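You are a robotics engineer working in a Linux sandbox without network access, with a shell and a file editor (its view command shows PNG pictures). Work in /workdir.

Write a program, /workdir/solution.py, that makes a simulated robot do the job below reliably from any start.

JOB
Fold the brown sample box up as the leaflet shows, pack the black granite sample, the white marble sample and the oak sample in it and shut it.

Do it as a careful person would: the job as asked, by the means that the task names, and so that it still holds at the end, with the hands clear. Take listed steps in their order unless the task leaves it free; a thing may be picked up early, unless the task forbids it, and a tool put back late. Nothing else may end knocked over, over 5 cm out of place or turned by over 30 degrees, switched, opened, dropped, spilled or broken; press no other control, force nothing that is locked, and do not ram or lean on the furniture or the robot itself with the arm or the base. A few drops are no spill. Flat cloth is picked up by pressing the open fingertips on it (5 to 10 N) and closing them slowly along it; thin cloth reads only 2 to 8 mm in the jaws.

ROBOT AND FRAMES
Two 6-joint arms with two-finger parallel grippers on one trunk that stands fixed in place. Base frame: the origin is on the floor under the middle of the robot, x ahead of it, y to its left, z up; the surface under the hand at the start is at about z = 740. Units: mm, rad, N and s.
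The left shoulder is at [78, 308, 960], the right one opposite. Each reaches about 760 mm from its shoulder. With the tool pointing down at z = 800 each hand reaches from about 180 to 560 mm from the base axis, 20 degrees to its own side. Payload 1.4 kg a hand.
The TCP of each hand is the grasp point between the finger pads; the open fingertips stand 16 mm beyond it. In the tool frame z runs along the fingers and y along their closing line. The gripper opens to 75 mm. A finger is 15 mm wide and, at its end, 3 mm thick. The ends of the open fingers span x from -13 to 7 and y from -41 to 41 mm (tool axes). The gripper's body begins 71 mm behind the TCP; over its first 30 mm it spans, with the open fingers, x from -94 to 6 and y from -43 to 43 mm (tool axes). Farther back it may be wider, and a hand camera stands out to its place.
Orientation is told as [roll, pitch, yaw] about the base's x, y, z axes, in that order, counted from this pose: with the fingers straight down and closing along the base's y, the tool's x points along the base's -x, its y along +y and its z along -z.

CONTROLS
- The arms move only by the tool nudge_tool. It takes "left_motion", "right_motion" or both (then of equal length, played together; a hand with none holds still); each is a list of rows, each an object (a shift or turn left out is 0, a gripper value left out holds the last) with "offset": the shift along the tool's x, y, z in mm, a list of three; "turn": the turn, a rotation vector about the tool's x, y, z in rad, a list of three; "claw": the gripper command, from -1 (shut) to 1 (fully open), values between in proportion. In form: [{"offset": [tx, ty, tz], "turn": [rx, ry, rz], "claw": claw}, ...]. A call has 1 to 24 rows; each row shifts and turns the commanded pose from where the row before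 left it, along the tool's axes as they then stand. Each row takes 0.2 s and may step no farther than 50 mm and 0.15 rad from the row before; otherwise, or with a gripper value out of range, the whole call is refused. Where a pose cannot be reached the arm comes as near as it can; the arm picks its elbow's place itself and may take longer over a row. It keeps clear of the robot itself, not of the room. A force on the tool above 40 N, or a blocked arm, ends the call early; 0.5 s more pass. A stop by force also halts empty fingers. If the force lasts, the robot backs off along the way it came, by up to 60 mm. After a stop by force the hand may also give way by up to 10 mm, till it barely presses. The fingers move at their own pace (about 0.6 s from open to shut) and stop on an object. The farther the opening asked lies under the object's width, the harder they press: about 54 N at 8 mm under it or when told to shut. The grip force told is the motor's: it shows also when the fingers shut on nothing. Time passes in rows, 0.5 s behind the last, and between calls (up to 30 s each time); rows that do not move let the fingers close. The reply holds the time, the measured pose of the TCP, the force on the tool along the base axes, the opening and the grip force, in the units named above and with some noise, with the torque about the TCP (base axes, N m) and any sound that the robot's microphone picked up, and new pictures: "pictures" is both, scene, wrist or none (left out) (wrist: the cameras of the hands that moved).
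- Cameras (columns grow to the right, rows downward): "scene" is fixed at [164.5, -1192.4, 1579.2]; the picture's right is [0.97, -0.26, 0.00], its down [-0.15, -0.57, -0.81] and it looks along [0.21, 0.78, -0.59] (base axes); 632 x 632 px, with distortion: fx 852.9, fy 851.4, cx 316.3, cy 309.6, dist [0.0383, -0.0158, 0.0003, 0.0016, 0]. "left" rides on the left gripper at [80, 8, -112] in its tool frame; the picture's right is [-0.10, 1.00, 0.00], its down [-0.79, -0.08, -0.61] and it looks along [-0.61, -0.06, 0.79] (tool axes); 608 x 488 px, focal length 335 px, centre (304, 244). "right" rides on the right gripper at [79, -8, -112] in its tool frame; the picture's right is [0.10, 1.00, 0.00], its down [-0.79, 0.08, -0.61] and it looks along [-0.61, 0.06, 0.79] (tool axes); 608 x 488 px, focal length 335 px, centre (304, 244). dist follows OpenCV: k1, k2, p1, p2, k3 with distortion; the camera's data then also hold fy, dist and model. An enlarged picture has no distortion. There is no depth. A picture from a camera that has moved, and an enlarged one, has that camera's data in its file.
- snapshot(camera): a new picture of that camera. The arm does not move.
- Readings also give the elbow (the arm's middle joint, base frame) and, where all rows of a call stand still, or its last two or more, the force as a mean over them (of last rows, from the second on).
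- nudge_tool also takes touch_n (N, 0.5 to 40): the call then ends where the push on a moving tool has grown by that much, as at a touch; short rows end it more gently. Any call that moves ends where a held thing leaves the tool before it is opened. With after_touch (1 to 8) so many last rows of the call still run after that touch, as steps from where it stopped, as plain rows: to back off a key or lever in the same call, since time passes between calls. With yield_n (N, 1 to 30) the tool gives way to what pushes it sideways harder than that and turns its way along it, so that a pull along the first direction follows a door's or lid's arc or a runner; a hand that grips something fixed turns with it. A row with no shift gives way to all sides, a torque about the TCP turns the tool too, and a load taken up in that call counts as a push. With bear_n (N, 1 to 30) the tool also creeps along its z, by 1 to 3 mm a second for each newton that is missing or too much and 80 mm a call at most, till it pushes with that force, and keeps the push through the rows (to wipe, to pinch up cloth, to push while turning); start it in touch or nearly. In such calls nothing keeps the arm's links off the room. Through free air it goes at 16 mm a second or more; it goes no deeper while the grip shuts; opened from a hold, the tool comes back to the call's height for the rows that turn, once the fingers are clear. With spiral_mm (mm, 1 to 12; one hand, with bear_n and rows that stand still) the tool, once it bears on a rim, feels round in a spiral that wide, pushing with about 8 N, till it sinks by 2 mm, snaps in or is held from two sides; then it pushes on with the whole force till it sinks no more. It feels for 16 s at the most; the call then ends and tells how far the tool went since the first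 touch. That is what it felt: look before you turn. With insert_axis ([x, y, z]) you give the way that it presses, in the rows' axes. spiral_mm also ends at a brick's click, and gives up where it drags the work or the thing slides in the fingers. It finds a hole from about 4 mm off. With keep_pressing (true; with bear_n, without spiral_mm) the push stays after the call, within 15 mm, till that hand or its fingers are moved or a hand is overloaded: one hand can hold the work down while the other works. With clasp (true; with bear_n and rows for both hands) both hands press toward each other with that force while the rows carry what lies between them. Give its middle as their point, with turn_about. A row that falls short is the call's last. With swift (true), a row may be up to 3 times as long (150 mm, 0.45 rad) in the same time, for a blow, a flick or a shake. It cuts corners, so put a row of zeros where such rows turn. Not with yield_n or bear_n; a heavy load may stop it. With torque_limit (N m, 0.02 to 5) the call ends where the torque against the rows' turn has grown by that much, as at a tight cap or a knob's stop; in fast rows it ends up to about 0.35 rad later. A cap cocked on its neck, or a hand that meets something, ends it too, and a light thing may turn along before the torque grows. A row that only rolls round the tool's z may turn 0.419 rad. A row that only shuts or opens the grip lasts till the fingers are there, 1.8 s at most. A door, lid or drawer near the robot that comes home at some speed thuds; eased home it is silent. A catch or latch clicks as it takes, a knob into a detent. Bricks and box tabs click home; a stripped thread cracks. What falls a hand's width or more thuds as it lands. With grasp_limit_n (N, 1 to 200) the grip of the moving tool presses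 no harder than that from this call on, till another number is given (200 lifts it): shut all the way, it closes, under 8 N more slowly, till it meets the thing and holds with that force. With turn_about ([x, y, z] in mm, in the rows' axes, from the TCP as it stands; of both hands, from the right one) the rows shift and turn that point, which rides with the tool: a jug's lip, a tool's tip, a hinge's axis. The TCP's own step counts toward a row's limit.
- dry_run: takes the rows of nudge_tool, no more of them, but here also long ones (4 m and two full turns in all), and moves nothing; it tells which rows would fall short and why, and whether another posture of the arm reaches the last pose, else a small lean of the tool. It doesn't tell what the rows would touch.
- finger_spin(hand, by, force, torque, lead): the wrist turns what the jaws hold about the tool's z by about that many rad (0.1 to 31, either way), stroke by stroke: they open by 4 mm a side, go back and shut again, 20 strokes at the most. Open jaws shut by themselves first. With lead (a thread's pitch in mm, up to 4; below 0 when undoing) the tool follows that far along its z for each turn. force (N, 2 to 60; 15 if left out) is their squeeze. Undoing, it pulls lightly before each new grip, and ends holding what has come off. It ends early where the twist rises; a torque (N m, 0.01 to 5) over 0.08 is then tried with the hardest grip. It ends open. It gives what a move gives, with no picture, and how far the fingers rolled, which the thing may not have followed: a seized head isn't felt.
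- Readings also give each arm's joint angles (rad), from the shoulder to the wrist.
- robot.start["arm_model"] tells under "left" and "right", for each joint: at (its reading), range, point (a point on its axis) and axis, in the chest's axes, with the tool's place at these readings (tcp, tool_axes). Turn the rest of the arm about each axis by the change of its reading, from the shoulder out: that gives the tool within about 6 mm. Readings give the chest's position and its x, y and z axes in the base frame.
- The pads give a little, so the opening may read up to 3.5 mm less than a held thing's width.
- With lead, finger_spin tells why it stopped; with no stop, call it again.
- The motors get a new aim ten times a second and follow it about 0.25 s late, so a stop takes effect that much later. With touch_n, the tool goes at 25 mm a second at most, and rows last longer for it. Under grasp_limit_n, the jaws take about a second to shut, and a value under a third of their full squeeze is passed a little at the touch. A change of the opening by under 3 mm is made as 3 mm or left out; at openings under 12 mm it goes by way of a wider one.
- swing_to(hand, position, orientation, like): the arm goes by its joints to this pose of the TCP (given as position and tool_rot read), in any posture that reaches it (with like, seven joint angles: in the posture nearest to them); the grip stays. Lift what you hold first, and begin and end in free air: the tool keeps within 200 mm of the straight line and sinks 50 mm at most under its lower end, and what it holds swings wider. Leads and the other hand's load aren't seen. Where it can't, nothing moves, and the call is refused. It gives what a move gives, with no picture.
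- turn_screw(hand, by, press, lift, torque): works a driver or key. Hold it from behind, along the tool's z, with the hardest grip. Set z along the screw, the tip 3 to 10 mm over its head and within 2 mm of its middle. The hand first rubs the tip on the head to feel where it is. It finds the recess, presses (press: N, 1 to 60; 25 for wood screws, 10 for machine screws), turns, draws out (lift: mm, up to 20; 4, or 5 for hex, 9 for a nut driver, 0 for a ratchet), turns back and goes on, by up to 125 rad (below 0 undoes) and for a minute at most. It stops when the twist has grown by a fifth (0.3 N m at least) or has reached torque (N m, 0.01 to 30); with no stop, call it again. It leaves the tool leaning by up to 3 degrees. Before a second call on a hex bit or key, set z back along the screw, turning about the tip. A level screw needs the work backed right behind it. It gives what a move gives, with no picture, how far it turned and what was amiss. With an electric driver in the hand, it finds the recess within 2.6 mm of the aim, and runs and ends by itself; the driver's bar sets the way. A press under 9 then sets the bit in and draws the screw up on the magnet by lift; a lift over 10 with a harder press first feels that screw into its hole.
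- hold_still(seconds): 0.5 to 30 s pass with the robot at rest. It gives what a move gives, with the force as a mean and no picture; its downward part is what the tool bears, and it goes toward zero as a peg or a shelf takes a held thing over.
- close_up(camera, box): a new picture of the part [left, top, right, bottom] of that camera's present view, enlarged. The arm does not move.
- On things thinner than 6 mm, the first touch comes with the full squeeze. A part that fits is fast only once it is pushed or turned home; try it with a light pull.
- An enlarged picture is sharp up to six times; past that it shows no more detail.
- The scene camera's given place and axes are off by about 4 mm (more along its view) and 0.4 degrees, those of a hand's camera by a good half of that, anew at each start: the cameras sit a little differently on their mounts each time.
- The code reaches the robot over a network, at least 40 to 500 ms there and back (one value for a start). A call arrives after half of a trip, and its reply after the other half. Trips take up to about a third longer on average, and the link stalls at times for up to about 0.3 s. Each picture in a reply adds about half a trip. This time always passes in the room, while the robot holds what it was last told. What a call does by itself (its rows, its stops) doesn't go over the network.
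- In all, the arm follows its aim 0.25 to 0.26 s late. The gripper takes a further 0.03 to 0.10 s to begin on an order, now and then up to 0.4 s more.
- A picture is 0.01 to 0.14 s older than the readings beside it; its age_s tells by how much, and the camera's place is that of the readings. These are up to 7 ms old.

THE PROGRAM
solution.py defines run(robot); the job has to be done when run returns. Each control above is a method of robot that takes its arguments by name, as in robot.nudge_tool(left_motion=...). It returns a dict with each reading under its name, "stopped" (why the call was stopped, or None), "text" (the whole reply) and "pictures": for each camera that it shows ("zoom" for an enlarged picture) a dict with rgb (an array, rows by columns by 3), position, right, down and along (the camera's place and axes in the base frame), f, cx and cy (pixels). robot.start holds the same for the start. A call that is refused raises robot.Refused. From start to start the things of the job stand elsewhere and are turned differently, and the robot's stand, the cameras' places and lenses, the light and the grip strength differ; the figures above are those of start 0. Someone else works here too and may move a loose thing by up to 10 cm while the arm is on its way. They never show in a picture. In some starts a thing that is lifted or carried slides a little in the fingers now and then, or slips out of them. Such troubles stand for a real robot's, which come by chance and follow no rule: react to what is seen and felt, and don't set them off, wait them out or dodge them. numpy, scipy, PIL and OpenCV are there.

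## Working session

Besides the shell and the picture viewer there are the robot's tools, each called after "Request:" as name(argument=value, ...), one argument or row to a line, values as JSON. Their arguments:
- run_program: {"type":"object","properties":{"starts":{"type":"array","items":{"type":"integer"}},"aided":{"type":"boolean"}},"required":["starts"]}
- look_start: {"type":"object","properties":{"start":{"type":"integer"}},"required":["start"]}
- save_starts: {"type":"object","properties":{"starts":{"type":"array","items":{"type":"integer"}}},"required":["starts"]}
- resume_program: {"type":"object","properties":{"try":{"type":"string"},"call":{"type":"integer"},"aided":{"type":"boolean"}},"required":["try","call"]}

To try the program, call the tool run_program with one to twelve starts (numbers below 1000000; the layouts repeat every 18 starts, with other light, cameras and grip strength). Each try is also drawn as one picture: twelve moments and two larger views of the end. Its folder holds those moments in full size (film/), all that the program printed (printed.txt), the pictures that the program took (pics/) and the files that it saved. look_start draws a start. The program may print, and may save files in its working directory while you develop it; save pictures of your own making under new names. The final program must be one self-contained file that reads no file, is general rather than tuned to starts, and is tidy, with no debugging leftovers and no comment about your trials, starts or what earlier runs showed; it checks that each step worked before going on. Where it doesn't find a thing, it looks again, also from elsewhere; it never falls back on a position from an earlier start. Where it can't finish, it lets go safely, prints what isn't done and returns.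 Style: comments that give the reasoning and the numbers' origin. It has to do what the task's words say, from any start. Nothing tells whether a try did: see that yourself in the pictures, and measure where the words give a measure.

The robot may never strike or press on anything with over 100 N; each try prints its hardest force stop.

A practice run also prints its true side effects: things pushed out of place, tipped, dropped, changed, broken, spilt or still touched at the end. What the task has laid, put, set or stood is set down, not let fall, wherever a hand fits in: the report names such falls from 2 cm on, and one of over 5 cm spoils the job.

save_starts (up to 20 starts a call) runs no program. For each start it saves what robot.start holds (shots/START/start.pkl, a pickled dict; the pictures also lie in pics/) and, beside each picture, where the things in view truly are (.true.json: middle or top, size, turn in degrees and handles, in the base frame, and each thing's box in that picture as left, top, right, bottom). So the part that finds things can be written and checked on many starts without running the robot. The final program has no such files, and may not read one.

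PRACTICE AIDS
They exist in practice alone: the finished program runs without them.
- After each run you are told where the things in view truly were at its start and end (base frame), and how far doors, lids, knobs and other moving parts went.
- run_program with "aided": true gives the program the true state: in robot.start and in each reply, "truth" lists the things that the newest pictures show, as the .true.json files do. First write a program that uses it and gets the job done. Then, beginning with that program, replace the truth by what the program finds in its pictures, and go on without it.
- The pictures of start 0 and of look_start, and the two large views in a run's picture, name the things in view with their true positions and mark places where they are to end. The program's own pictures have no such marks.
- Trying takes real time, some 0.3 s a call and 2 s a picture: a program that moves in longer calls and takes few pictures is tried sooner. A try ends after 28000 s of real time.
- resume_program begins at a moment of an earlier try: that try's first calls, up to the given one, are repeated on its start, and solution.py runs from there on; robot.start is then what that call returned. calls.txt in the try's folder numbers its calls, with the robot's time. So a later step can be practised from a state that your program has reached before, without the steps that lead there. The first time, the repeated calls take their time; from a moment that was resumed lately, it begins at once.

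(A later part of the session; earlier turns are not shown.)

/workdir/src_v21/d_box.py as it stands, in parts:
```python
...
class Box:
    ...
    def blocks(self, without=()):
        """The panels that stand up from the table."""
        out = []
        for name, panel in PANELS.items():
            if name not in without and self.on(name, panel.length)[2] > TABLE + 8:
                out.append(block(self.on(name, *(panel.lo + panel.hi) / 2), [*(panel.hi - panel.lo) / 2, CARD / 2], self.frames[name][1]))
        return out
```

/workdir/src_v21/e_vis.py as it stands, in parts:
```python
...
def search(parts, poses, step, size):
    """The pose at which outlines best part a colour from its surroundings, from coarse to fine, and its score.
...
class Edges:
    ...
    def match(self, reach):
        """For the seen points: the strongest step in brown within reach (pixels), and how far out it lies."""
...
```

```bash
cd /workdir && cp solution_087.py solution.py; sed -n '/^STEP/,$p' runs/088_start194/log.txt | cut -c1-260; grep -n "!" runs/088_start193/log.txt | cut -c1-260
```

```text
STEP far side call 70 t133 
    choose right 60 [-15.  25.   1. -44.]
    choose right 0 [  0.   0.  -1. -44.]
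  site [500.3 -70.8 -12.6] [ 400.3 -160.8  -12.6] [500, 0] [4, 16, 0]
    choose right 0 [ 0. 90.  0.]
     72 t148  r(-2,-37,71.8) e(-2,3,-1) w60.1 g0 F-0 
    glance r [ 0.7 -0.6 -0.4] 0.97
     74 t150  r(-3,-36,9.0) e(-2,3,-1) w60.1 g0 F3 
     75 t153  r(-1,-40,1.8) e(-0,0,3) w60.1 g0 F4 
     76 t154  r(-1,-39,1.7) e(0,0,1) w59.9 g0 F11 
     77 t158  r(-73,-142,3.8) e(5,8,5) w59.6 g0 F9  box(-61,-86,4)^0
     78 t160  r(-72,-140,4.2) e(1,1,0) w59.9 g0 F4  box(-61,-86,4)^0
     79 t162  r(-71,-140,72.9) e(2,1,-2) w60.1 g0 F-4  box(-61,-86,4)^0
     82 t165  r(-38,5,91.4) e(-3,-1,-3) w75.0 g0 F-1  box(17,23,4)^0
  look 83 rr [0.94, 0.99] [ 423.9 -139.4   -8.6]  | err [1.6 2.4 0.1]  cpu0.4
STEP far side call 83 t165 
    choose right 2 [-15.   0.   1. -44.]
     85 t171  r(-7,3,79.0) e(-115,18,5) w75.0 g0 F0 
     86 t176  r(108,-14,73.0) e(-1,1,-1) w75.0 g0 F0 
    glance r [-0.4  0.   0.3] 0.99
     88 t179  r(105,-15,8.1) e(-4,-0,-1) w75.0 g0 F2 
     89 t181  r(107,-15,-0.2) e(-2,-0,2) w75.0 g0 F4 
     90 t189  r(105,-15,-1.5) e(-1,1,-0) w67.8 g11 F23 
     91 t192  r(98,-15,7.1) e(-5,-1,-2) w55.7 g0 F20 fs6
     92 t195  r(76,-16,2.7) e(-17,-2,-17) w11.3 g0 F22  box(2,-3,-0)^0
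     93 t198  r(124,-11,1.5) e(17,4,3) w72.1 g0 F5  box(14,3,-0)^0
     94 t201  r(109,-14,72.1) e(2,1,-3) w72.2 g0 F-3  box(6,1,1)^0
     97 t205  r(40,38,88.4) e(-0,0,-4) w75.0 g0 F-1  box(6,1,1)^0
  look 98 rr [0.99, 0.96] [ 431.7 -136.5   -8. ] fs6 | err [ 2.3  2.4 -0.4]  cpu0.5
STEP far side call 98 t205 setbacks 1
    choose right 2 [-15.   0.   1. -44.]
     100 t209  r(110,-15,71.8) e(1,-0,-2) w75.0 g0 F0 
    glance r [-2.  -1.1  0.4] 0.99
     102 t212  r(108,-15,7.6) e(-0,0,-1) w75.0 g0 F2 
     103 t215  r(108,-15,-0.2) e(-1,0,2) w75.0 g0 F4 
     104 t223  r(106,-15,-0.9) e(-2,0,0) w66.6 g15 F22 
     105 t226  r(100,-17,6.4) e(-4,-2,-3) w50.3 g0 F20 fs11 box(-3,-3,-0)^0
     106 t229  r(79,-17,2.8) e(-14,-2,-17) w10.6 g0 F16  box(-3,-4,-0)^0
     107 t232  r(126,-11,2.6) e(17,4,4) w72.4 g0 F4  box(6,3,-0)^0
     108 t235  r(109,-14,72.3) e(-0,1,-3) w72.5 g0 F-3  box(4,1,-0)^0
     111 t241  r(-16,72,107.4) e(2,5,2) w72.5 g0 F-0  box(4,1,-0)^0
  look 112 rr [0.99, 0.97] [ 435.4 -134.6   -7.3] fs11 | err [2.1 2.2 0.3]  cpu0.5
STEP far side call 112 t241 
    choose right 2 [-15.   0.   1. -44.]
     114 t246  r(108,-14,74.4) e(2,1,1) w72.5 g0 F-0 
    glance r [-1.5 -0.1  0.3] 0.99
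     116 t249  r(105,-15,9.0) e(-2,0,0) w72.5 g0 F3 
     117 t252  r(104,-16,-0.6) e(-3,-1,2) w72.7 g0 F4 
     118 t255  r(106,-16,-0.1) e(4,-0,2) w61.2 g6 F14 fs12
     119 t258  r(83,-20,9.2) e(-11,-4,-10) w42.4 g6 F23 fs53 box(-18,-5,-1)^0
     120 t262  r(128,-10,2.3) e(16,6,3) w74.8 g0 F3 fs21
     121 t264  r(114,-15,71.6) e(1,1,-3) w74.8 g0 F-4 
     124 t268  r(90,-88,225.8) e(-0,-3,2) w74.8 g0 F2 
  look 125 rr [0.99, 0.98] [ 435.1 -130.4   -7.9] fs20 | err [ 2.8  2.4 -0.3]  cpu0.5
STEP far side call 125 t268 
    choose right 2 [-15.   0.   1. -44.]
     127 t272  r(102,-16,71.3) e(-3,-1,-2) w74.8 g0 F0 
    glance r [-2.4  1.6  0.1] 0.99
     129 t275  r(105,-17,7.5) e(-0,-2,-1) w74.8 g0 F3  box(0,-4,0)^0
     130 t277  r(102,-17,-0.5) e(-3,-2,2) w74.8 g0 F4  box(0,-4,0)^0
     131 t280  r(104,-17,0.0) e(5,-0,2) w61.5 g5 F13 fs23 box(0,-4,0)^0
     132 t284  r(82,-20,10.5) e(-9,-3,-8) w39.8 g4 F24 fs70 box(-18,-7,-1)^0
     133 t287  r(130,-11,2.3) e(19,6,3) w74.8 g0 F4 fs31 box(2,4,-1)^0
     134 t289  r(113,-16,71.3) e(2,1,-4) w75.0 g0 F-3  box(-2,3,-1)^0
     137 t293  r(51,29,146.7) e(2,2,1) w75.0 g0 F-1  box(-2,3,-1)^0
  look 138 rr [0.99, 0.99] [ 434.7 -122.2   -8.4] fs30 | err [3.4 3.6 0.2]  cpu0.5
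STEP far side call 138 t293 
    choose right 6 [-15.   5.   1. -44.]
     140 t297  r(99,-15,72.9) e(-2,0,-1) w75.0 g0 F2  box(-3,-4,-0)^0
    glance r [-1.6 -1.   0.3] 0.99
     142 t300  r(100,-13,9.4) e(-2,2,0) w75.0 g0 F2 
     143 t302  r(101,-15,0.4) e(-1,0,2) w75.0 g0 F3 
     144 t305  r(94,-16,-0.1) e(-3,-1,1) w40.0 g4 F13 fs61
     145 t310  r(74,-17,0.9) e(-14,-1,-13) w5.0 g0 F17 fs132 box(-7,-5,-1)^0
     146 t323 hold_ r(74,-17,0.8) e(-15,-1,-13) w5.0 g0 F18  box(-7,-5,-1)^0
     147 t326  r(126,-14,1.4) e(14,2,2) w74.9 g0 F5 fs77 box(4,-0,0)^0
     148 t328  r(114,-17,71.4) e(3,-1,-4) w75.0 g0 F-4  box(3,-0,0)^0
     151 t332  r(51,31,169.2) e(2,0,4) w75.0 g0 F-2  box(3,-0,0)^0
  look 152 rr [0.97, 0.99] [ 440.2 -120.9   -7.9] fs75 | err [ 3.9  2.9 -0.3]  cpu0.5
STEP far side call 152 t332 
    choose right 6 [-15.   5.   1. -44.]
     154 t335  r(86,-19,70.3) e(-2,-4,-4) w62.0 g0 F2  box(-3,-3,0)^0
    glance r [-3.5 -0.9  0.3] 0.96
     156 t338  r(87,-17,8.6) e(-0,-2,-1) w62.0 g0 F2 
     157 t340  r(88,-16,0.7) e(0,-1,2) w62.0 g0 F4 
     158 t343  r(79,-17,0.3) e(-2,-1,1) w33.2 g4 F13 fs88
     159 t346  r(69,-16,4.4) e(1,1,-1) w14.1 g6 F15 fs137 ffe-4 fbe-4
     160 t359 hold_ r(70,-16,4.8) e(2,1,-1) w13.7 g5 F15 ffe-7 fbe-7
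     161 t362  r(109,-12,2.1) e(15,4,2) w62.2 g0 F4 fs82 ffe-0 fbe-0 box(8,2,0)^0
     162 t365  r(94,-15,72.9) e(1,2,-2) w62.3 g0 F-3  box(5,2,0)^0
     165 t368  r(48,13,174.5) e(2,-2,2) w75.0 g0 F-2  box(5,2,0)^0
  look 166 rr [0.97, 0.98] [ 446.  -117.5   -7.6] fs80 | err [3.7 3.3 0.1]  cpu0.5
STEP near side call 166 t368 
    choose right 22 [  0. -25.   1. -44.]
    choose right 4 [  0.  -5.   1. -44.]
  site [ 446.  -117.5   -7.6] [ 406.  -187.5  -17.6] [69, 0] [39, 0, 0]
    choose right 3 ('far side', 0, -30, 0, -1)
     168 t373  r(91,-32,72.2) e(-4,-2,-4) w40.0 g0 F2  box(-3,-4,-0)^0
     169 t374 swing  box(-3,-4,-0)^0
     170 t376  r(95,-30,77.0) e(0,0,1) w40.0 g0 F-0  box(-3,-4,-0)^0
    glance r [-1.2 -0.5  0.1] 0.96
     172 t378  r(90,-31,18.8) e(-5,-1,-2) w40.0 g0 F1 
     173 t383  r(92,-31,17.8) e(-3,-1,-3) w2.7 g14 F3 fs90 box(0,-4,1)^0
     174 t387  r(50,-118,18.7) e(-4,1,-3) w2.7 g11 F-2 fs92 box(-34,-75,-10)^0
     175 t388  r(52,-118,18.7) e(-3,1,-3) w39.8 g0 F-2 fs82 box(-34,-75,-10)^0
     176 t390  r(56,-118,74.7) e(2,2,-0) w39.8 g0 F-3  box(-34,-75,-10)^0
     179 t394  r(78,-41,107.6) e(-1,-0,-0) w74.8 g0 F0  box(-4,-2,-0)^0
  look 180 rr [0.97, 0.98] [ 406.2 -186.4  -18.2] fs82 | err [ 4.9  1.5 -0.6]  cpu0.5
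STEP near side call 180 t394 
    choose right 4 [  0.  -5.   1. -44.]
     182 t400  r(-66,4,87.6) e(43,4,13) w74.8 g0 F-1  box(-4,-3,1)^0
     183 t405  r(-109,-3,73.0) e(-1,-3,-1) w74.8 g0 F-1  box(-4,-3,1)^0
    glance r [-5.8 -0.  -0. ] 0.99
     185 t408  r(-109,-2,8.7) e(-0,-2,-1) w74.8 g0 F3 
     186 t410  r(-108,0,2.5) e(1,0,4) w74.8 g0 F7 
     187 t418  r(-106,1,1.9) e(2,1,1) w66.4 g10 F20 
     188 t422  r(-107,1,11.8) e(-3,-1,-0) w54.0 g5 F16 ns25
     189 t424  r(-105,-2,18.6) e(-11,-3,-5) w42.7 g8 F18 ns50
     190 t427  r(-126,-9,5.4) e(-17,-11,4) w72.1 g0 F7 ns20
     191 t429  r(-108,6,74.1) e(1,4,-1) w72.4 g0 F-4 
     194 t434  r(-97,-59,141.1) e(-0,0,-1) w72.4 g0 F-0 
  look 195 rr [0.99, 0.99] [ 404.  -186.2  -18.1] ns20 | err [0.6 1.7 0.5]  cpu0.5
STEP near side call 195 t434 
    choose right 4 [  0.  -5.   1. -44.]
     197 t439  r(-106,-2,73.5) e(-1,-2,-1) w72.4 g0 F-0 
    glance r [-2.7 -0.6 -0.2] 0.99
     199 t442  r(-104,-2,9.4) e(1,-2,0) w72.4 g0 F4 
     200 t444  r(-105,-0,2.4) e(1,-0,4) w72.4 g0 F7 
     201 t447  r(-105,0,2.3) e(-2,1,1) w62.2 g6 F17 
     202 t451  r(-94,-2,18.2) e(-2,-2,-3) w43.5 g5 F17 ns80
     203 t454  r(-119,-1,4.7) e(-8,-1,3) w74.6 g0 F4 ns40
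     204 t456  r(-110,4,74.2) e(1,4,-1) w74.8 g0 F-2 
     207 t460  r(-112,21,114.2) e(-2,-0,-1) w74.8 g0 F0 
  look 208 rr [0.99, 0.97] [ 402.4 -184.4  -18. ] ns39 | err [ 0.1  3.5 -0.4]  cpu0.5
STEP near side call 208 t460 
    choose right 6 [ 15.  -5.   1. -44.]
     210 t464  r(-98,-16,74.0) e(-0,-1,-0) w74.8 g0 F-1  box(1,-3,0)^0
    glance r [-1.4 -2.9 -0.4] 0.99
     212 t467  r(-100,-14,9.6) e(-2,1,0) w74.8 g0 F3 
     213 t469  r(-98,-16,2.3) e(-0,-1,4) w74.6 g0 F8 
     214 t472  r(-91,-15,2.4) e(3,1,1) w42.8 g4 F16 ns64
     215 t476  r(-80,-17,7.9) e(4,-1,-9) w6.6 g6 F16 ns135 nfe-1 nbe-1
     216 t489 hold_ r(-82,-17,6.0) e(2,-2,-11) w6.4 g5 F14 
     217 t492  r(-118,-17,4.5) e(-11,-2,3) w74.5 g0 F6 ns80
     218 t494  r(-107,-12,74.8) e(1,4,-0) w74.8 g0 F-3 
     221 t498  r(-106,17,139.9) e(-1,-0,-2) w74.8 g0 F-0 
  look 222 rr [0.91, 0.99] [ 395.8 -188.6  -17.5] ns87 | err [-4.6 -1.7  0.1] ns7 cpu0.9
STEP far back ear call 222 t498 
END real 849 sim 498 cpu 23
```

```bash
cd /workdir && cat src/a_geo.py src/d_box.py; grep -n -i "trial\|\brun\b\|runs\|start [0-9]\|layout\|earlier\|debug\|TODO" solution.py
```

```text
"""Fold the sample box, pack the three samples and shut it.

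The leaflet's folds are: side walls up, four ears in, front wall up and rolled over the front ears till its tabs click,
back wall and lid up, the lid's wings and flap in, lid down. Three facts shape the program:

- The arms' readings are degrees off and the joints are soft. So the arms are first calibrated on the flat blank, whose
  outline is known, and every command has friction and the wanted push added to it.
- A crease keeps only about 0.6 of what it is bent beyond 12.5 degrees. So each one is folded far past square.
- The box is light and slides, and someone may move things. So a jointed model of it is fitted to the hand cameras'
  pictures before and after each move, and a step is repeated till it is seen to be done.

Lengths are in mm, forces in N, joint angles in rad and all other angles in degrees.
"""
import collections
import contextlib
import math
import re

import cv2
import numpy as np
from scipy.ndimage import map_coordinates
from scipy.optimize import least_squares
from scipy.spatial.transform import Rotation

A = np.array
DOWN = np.diag([-1.0, 1.0, -1.0])  # the tool's axes with the fingers straight down
HANDS = ("left", "right")
EX, EY, EZ = np.eye(3)


def rv(v):
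    """Rotation matrix of a rotation vector."""
    x, y, z = v
    a = math.sqrt(x * x + y * y + z * z)
    if a < 1e-12:
        return np.eye(3)
    K = A([[0, -z, y], [z, 0, -x], [-y, x, 0]]) / a
    return np.eye(3) + math.sin(a) * K + (1 - math.cos(a)) * K @ K


def logr(R):
    """Rotation vector of a rotation matrix."""
    w = A([R[2, 1] - R[1, 2], R[0, 2] - R[2, 0], R[1, 0] - R[0, 1]]) / 2
    s, c = math.sqrt(w @ w), (R[0, 0] + R[1, 1] + R[2, 2] - 1) / 2
    if c < -0.99:
        return Rotation.from_matrix(R).as_rotvec()
    return w if s < 1e-9 else w * math.atan2(s, c) / s


def Rx(deg):
    return rv(EX * math.radians(deg))


def Ry(deg):
    return rv(EY * math.radians(deg))


def Rz(deg):
    return rv(EZ * math.radians(deg))


def from_rpy(rpy):
    return Rotation.from_euler("xyz", rpy).as_matrix() @ DOWN


def to_rpy(R):
    return Rotation.from_matrix(R @ DOWN).as_euler("xyz")


def unit(v):
    return v / (np.linalg.norm(v, axis=-1, keepdims=True) + 1e-12)


def sind(deg):
    return math.sin(math.radians(deg))


def cosd(deg):
    return math.cos(math.radians(deg))


def dot(a, b):
    return (a * b).sum(-1)


def cross(a, b):
    return a[..., [1, 2, 0]] * b[..., [2, 0, 1]] - a[..., [2, 0, 1]] * b[..., [1, 2, 0]]


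def rots(axis, deg):
    """A stack of rotation matrices."""
    return Rotation.from_rotvec(np.radians(deg)[..., None] * axis).as_matrix()


def pose_grid(*ranges):
    """All combinations of the ranges, one a row."""
    return np.stack(np.meshgrid(*ranges, indexing="ij"), -1).reshape(-1, len(ranges)).astype(float)


# ---------------------------------------------------------------- the box
# Box frame: origin on the table under the middle of the base, y toward the front wall, x away from the robot.
CARD = 3.0
# The blank's die line, measured in pictures of it; the near half mirrors the far one.
SHAPES = {  # name: parent, middle of the crease, way out from it, outline; all as they lie in the flat blank
    "base": (None, (0, 0), (0, 1), [(-91.5, -81.5), (91.5, -81.5), (91.5, 81.5), (-91.5, 81.5)]),
    "front": ("base", (0, 81.5), (0, 1), [(-92.5, 81.5), (92.5, 81.5), (92.5, 128.5), (-92.5, 128.5)]),
    "top": ("front", (0, 128.5), (0, 1), [(-88.2, 128.5), (88.2, 128.5), (88.2, 135.5), (-88.2, 135.5)]),
    "inner": ("top", (0, 135.5), (0, 1), [(-88.2, 135.5), (88.2, 135.5), (85.4, 181.3), (-85.4, 181.3)]),
    "back": ("base", (0, -81.5), (0, -1), [(-91, -128.5), (91, -128.5), (91, -81.5), (-91, -81.5)]),
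    "lid": ("back", (0, -128.5), (0, -1), [(-86.8, -281.8), (86.8, -281.8), (86.8, -128.5), (-86.8, -128.5)]),
    "flap": ("lid", (0, -281.8), (0, -1), [(-70, -319.6), (70, -319.6), (81.5, -281.8), (-81.5, -281.8)]),
    "far side": ("base", (91.5, 0), (1, 0), [(91.5, -78.5), (138, -78.5), (138, 78.5), (91.5, 78.5)]),
    "far front ear": ("far side", (115, 78), (0, 1), [(94.6, 78), (136, 78), (136, 119), (126, 138.8), (94.6, 138.8)]),
    "far back ear": ("far side", (115, -78), (0, -1), [(94.6, -131.5), (126, -131.5), (136, -112.5), (136, -78), (94.6, -78)]),
    "far wing": ("lid", (86.5, -205), (1, 0), [(86.5, -275), (125, -259.8), (125, -177.3), (119.3, -165.6), (110.3, -150.5),
                                               (102, -140.5), (93.3, -135.2), (86.5, -135)]),
}
SHAPES |= {name.replace("far", "near"): (parent.replace("far", "near"), (-at[0], at[1]), (-out[0], out[1]),
                                         [(-x, y) for x, y in outline[::-1]])
           for name, (parent, at, out, outline) in SHAPES.items() if "far" in name}


class Panel:
    """A panel's own axes: u out from its crease, v along the crease, w the way it folds (the face inside the box)."""

    def __init__(self, name):
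        self.parent, at, out, outline = SHAPES[name]
        self.at = A([*at, CARD / 2])
        self.axes = np.c_[A([*out, 0.0]), A([-out[1], out[0], 0.0]), EZ]
        self.outline = (A(outline) - at) @ self.axes[:2, :2]
        self.lo, self.hi = self.outline.min(0), self.outline.max(0)
        self.length = self.hi[0]


PANELS = {name: Panel(name) for name in SHAPES}
NAMES = list(PANELS)
SIDES, WINGS = ("far side", "near side"), ("far wing", "near wing")
EARS = ("far back ear", "near back ear", "far front ear", "near front ear")
# The folds that the tabs hold once they are in their slots.
LATCHED = {"front": 89.4, "top": 88, "inner": 91.5, "far side": 89, "near side": 89, "far front ear": 90, "near front ear": 90}


class Box:
    """Where the box stands (x, y, turn in degrees) and how far each crease is folded."""

    def __init__(self, pose, angles=None):
        self.pose = A(pose, float)
        self.angles = {name: 0.0 for name in PANELS} | (angles or {})
        self.o, self.R = A([pose[0], pose[1], TABLE]), Rz(pose[2])
        self.frames = {}
        for name, panel in PANELS.items():
            if panel.parent:
                o, R = self.frames[panel.parent]
                parent = PANELS[panel.parent]
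                o, R = o + R @ ((panel.at - parent.at) @ parent.axes), R @ parent.axes.T
            else:
                o, R = self.o + panel.at, self.R
            self.frames[name] = o, R @ panel.axes @ Ry(-self.angles[name])
        self.origins, self.axes = (A(part) for part in zip(*self.frames.values()))

    def folded(self, angles):
        return Box(self.pose, self.angles | angles)

    def at(self, x, y, z=0.0):
        return self.o + self.R @ [x, y, z]

    def on(self, name, u, v=0.0, w=0.0):
        o, R = self.frames[name]
        return o + R @ [u, v, w]

    def blocks(self, without=()):
        """The panels that stand up from the table."""
        out = []
        for name, panel in PANELS.items():
            if name not in without and self.on(name, panel.length)[2] > TABLE + 8:
                out.append(block(self.on(name, *(panel.lo + panel.hi) / 2), [*(panel.hi - panel.lo) / 2, CARD / 2], self.frames[name][1]))
        return out
2445:def run(robot):
```

```bash
cd /workdir && cat > dev/slip.py <<'E'
import sys,re,glob,collections
sys.path.insert(0,'/workdir/dev'); from lg import blocks
out=collections.defaultdict(list)
for f in sorted(glob.glob('/workdir/runs/08[0568]_*/log.txt')):
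    for b in blocks(f):
        m=re.match(r'STEP (far side|near side|top|flap) call',b[0])
        if not m or any(' site' in l for l in b): continue
        g=[i for i,l in enumerate(b) if 'glance' in l]
        if not g: continue
        rows=[l for l in b[g[0]+1:] if l.startswith('     ')]
        if len(rows)<6: continue
        t=[int(re.search(r' t(\d+)',l)[1]) for l in rows]
        if t[2]-t[1]<6: continue
        x=re.search(r' w([\d.]+) g(-?\d+) F(-?\d+)',rows[3]); y=re.search(r' w([\d.]+) g(-?\d+) F(-?\d+)',rows[4])
        look=[l for l in b if l.startswith('  look')]
        if not(x and y and look): continue
        a=re.search(r'\] \w+?(\d+) .*\|',look[0])
        out[m[1]].append((int(x[2]),round(float(x[1])),round(float(y[1])),int(a[1]) if a else -1))
for k,v in out.items(): print(k,len(v),' '.join('g%d/w%d>%d:%d'%t for t in sorted(v)))
E
python3 dev/slip.py; grep -h -B3 "force" runs/08[0568]_*/log.txt | cut -c1-210 | head -50
```

```text
far side 57 g0/w33>14:4 g0/w50>9:5 g0/w50>11:11 g0/w53>10:6 g0/w53>11:10 g0/w54>10:5 g0/w54>10:10 g0/w54>12:5 g0/w54>12:5 g0/w56>11:6 g0/w56>14:6 g0/w60>13:4 g0/w61>11:5 g0/w61>13:6 g0/w61>13:6 g3/w60>13:8 g4/w49>44:18 g4/w56>11:9 g5/w54>11:10 g5/w59>13:10 g5/w59>43:19 g6/w58>13:8 g6/w61>11:13 g7/w54>43:18 g8/w59>31:22 g8/w60>43:20 g8/w61>12:7 g8/w61>21:12 g8/w62>42:18 g8/w64>26:8 g9/w60>10:21 g9/w64>33:25 g10/w60>43:18 g10/w63>37:24 g10/w64>32:14 g10/w64>37:25 g10/w64>42:25 g10/w66>13:22 g10/w66>32:10 g11/w62>11:22 g11/w63>42:23 g11/w64>32:14 g11/w64>37:25 g11/w65>27:12 g11/w65>29:12 g11/w65>32:15 g11/w65>43:25 g11/w66>23:16 g12/w64>32:12 g12/w64>38:24 g12/w64>46:22 g12/w65>15:6 g12/w65>23:10 g12/w65>30:12 g12/w66>19:5 g12/w66>19:6 g13/w63>29:10
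near side 39 g5/w54>43:20 g5/w57>8:10 g6/w56>11:5 g7/w54>42:18 g7/w56>10:11 g8/w58>9:20 g9/w56>16:19 g9/w61>12:14 g9/w62>10:22 g9/w62>32:15 g9/w63>25:23 g10/w62>11:24 g10/w62>20:23 g10/w62>20:24 g10/w62>28:22 g10/w62>38:24 g10/w63>18:11 g10/w64>20:16 g11/w62>36:24 g11/w63>28:11 g11/w63>35:28 g11/w64>12:12 g11/w64>46:24 g12/w63>38:25 g12/w64>12:25 g12/w64>28:14 g12/w64>46:24 g12/w65>15:12 g12/w65>16:10 g13/w63>30:12 g13/w64>12:13 g13/w64>41:25 g14/w61>26:13 g14/w63>30:21 g14/w63>38:27 g15/w62>18:19 g15/w64>41:22 g15/w65>38:27 g16/w61>42:21
top 41 g0/w50>46:7 g6/w52>44:13 g7/w57>46:14 g7/w61>47:13 g8/w58>47:14 g8/w59>45:13 g8/w59>47:21 g8/w60>47:13 g8/w62>45:13 g8/w62>47:15 g8/w64>49:20 g8/w65>47:17 g8/w66>50:17 g8/w66>51:23 g8/w67>50:17 g9/w59>47:13 g9/w60>47:14 g9/w60>47:24 g9/w62>46:14 g9/w62>47:12 g9/w62>47:15 g9/w62>47:16 g9/w64>47:13 g9/w69>52:18 g10/w59>49:8 g10/w60>46:13 g10/w60>47:14 g10/w61>47:16 g10/w62>45:15 g10/w62>47:13 g10/w62>47:14 g10/w62>47:14 g10/w62>47:14 g10/w63>49:16 g10/w64>47:15 g10/w64>47:16 g10/w65>47:16 g12/w62>47:6 g12/w62>47:15 g12/w64>49:10 g13/w63>45:17
flap 37 g7/w48>39:15 g7/w50>40:25 g7/w53>40:26 g8/w50>38:7 g8/w50>39:23 g8/w51>38:23 g8/w52>39:25 g8/w52>40:25 g8/w52>40:26 g8/w52>40:26 g8/w53>42:29 g9/w50>39:26 g9/w51>40:22 g9/w52>39:25 g9/w54>41:11 g10/w48>39:23 g10/w50>38:26 g10/w51>38:26 g10/w52>39:24 g10/w52>39:26 g10/w52>40:21 g10/w52>40:26 g10/w52>40:26 g10/w52>40:27 g10/w52>40:28 g10/w53>40:28 g11/w52>38:24 g11/w52>38:25 g11/w52>40:26 g11/w53>40:24 g12/w52>39:25 g12/w52>40:27 g12/w53>40:28 g13/w49>38:24 g13/w53>39:26 g14/w52>40:24 g14/w53>40:26
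     417 t786  l(54,63,47.8) e(-6,-3,6) w45.3 g1 F8 nfe90
     418 t789  l(54,64,47.3) e(-6,-2,6) w45.1 g1 F8 front83 inner56
     419 t793  l(54,64,48.1) e(-6,-2,7) w45.1 g0 F7 top50 nfe89
     420 t796  l(47,79,6.5) e(-13,13,-36) w45.1 g0 F3 front88 top63 inner97 fs88 ns88 ! stopped in row 13 (left hand): the force on the tool passed its limit at 60 N (the readings are from after the
--
     244 t505  r(-47,-143,9.9) e(-1,-0,-0) w60.0 g0 F2 
     245 t507  r(-46,-143,2.8) e(-0,-0,4) w60.0 g0 F10 
     246 t508  r(-46,-143,2.6) e(0,0,1) w59.8 g0 F16 
     247 t510  l(122,134,2.0) e(45,94,-22) w0.0 g0 F0 ffe1 ! stopped in row 7 (left hand): the force on the tool passed its limit at 40 N (the readings are from after the 
--
     181 t375  r(-108,15,8.5) e(-3,0,-0) w72.8 g0 F3 
     182 t377  r(-106,14,0.3) e(-1,-1,3) w72.8 g0 F4 
     183 t380  r(-105,15,-0.3) e(-1,1,1) w61.9 g6 F16 
     184 t382  r(-103,15,6.6) e(-10,-1,-12) w57.4 g1 F3 ns36 ! stopped in row 6 (right hand): the force on the tool passed its limit at 40 N (the readings are from after the
```

```bash
cd /workdir && cmp solution.py solution_087.py && echo same
```

```text
same
```

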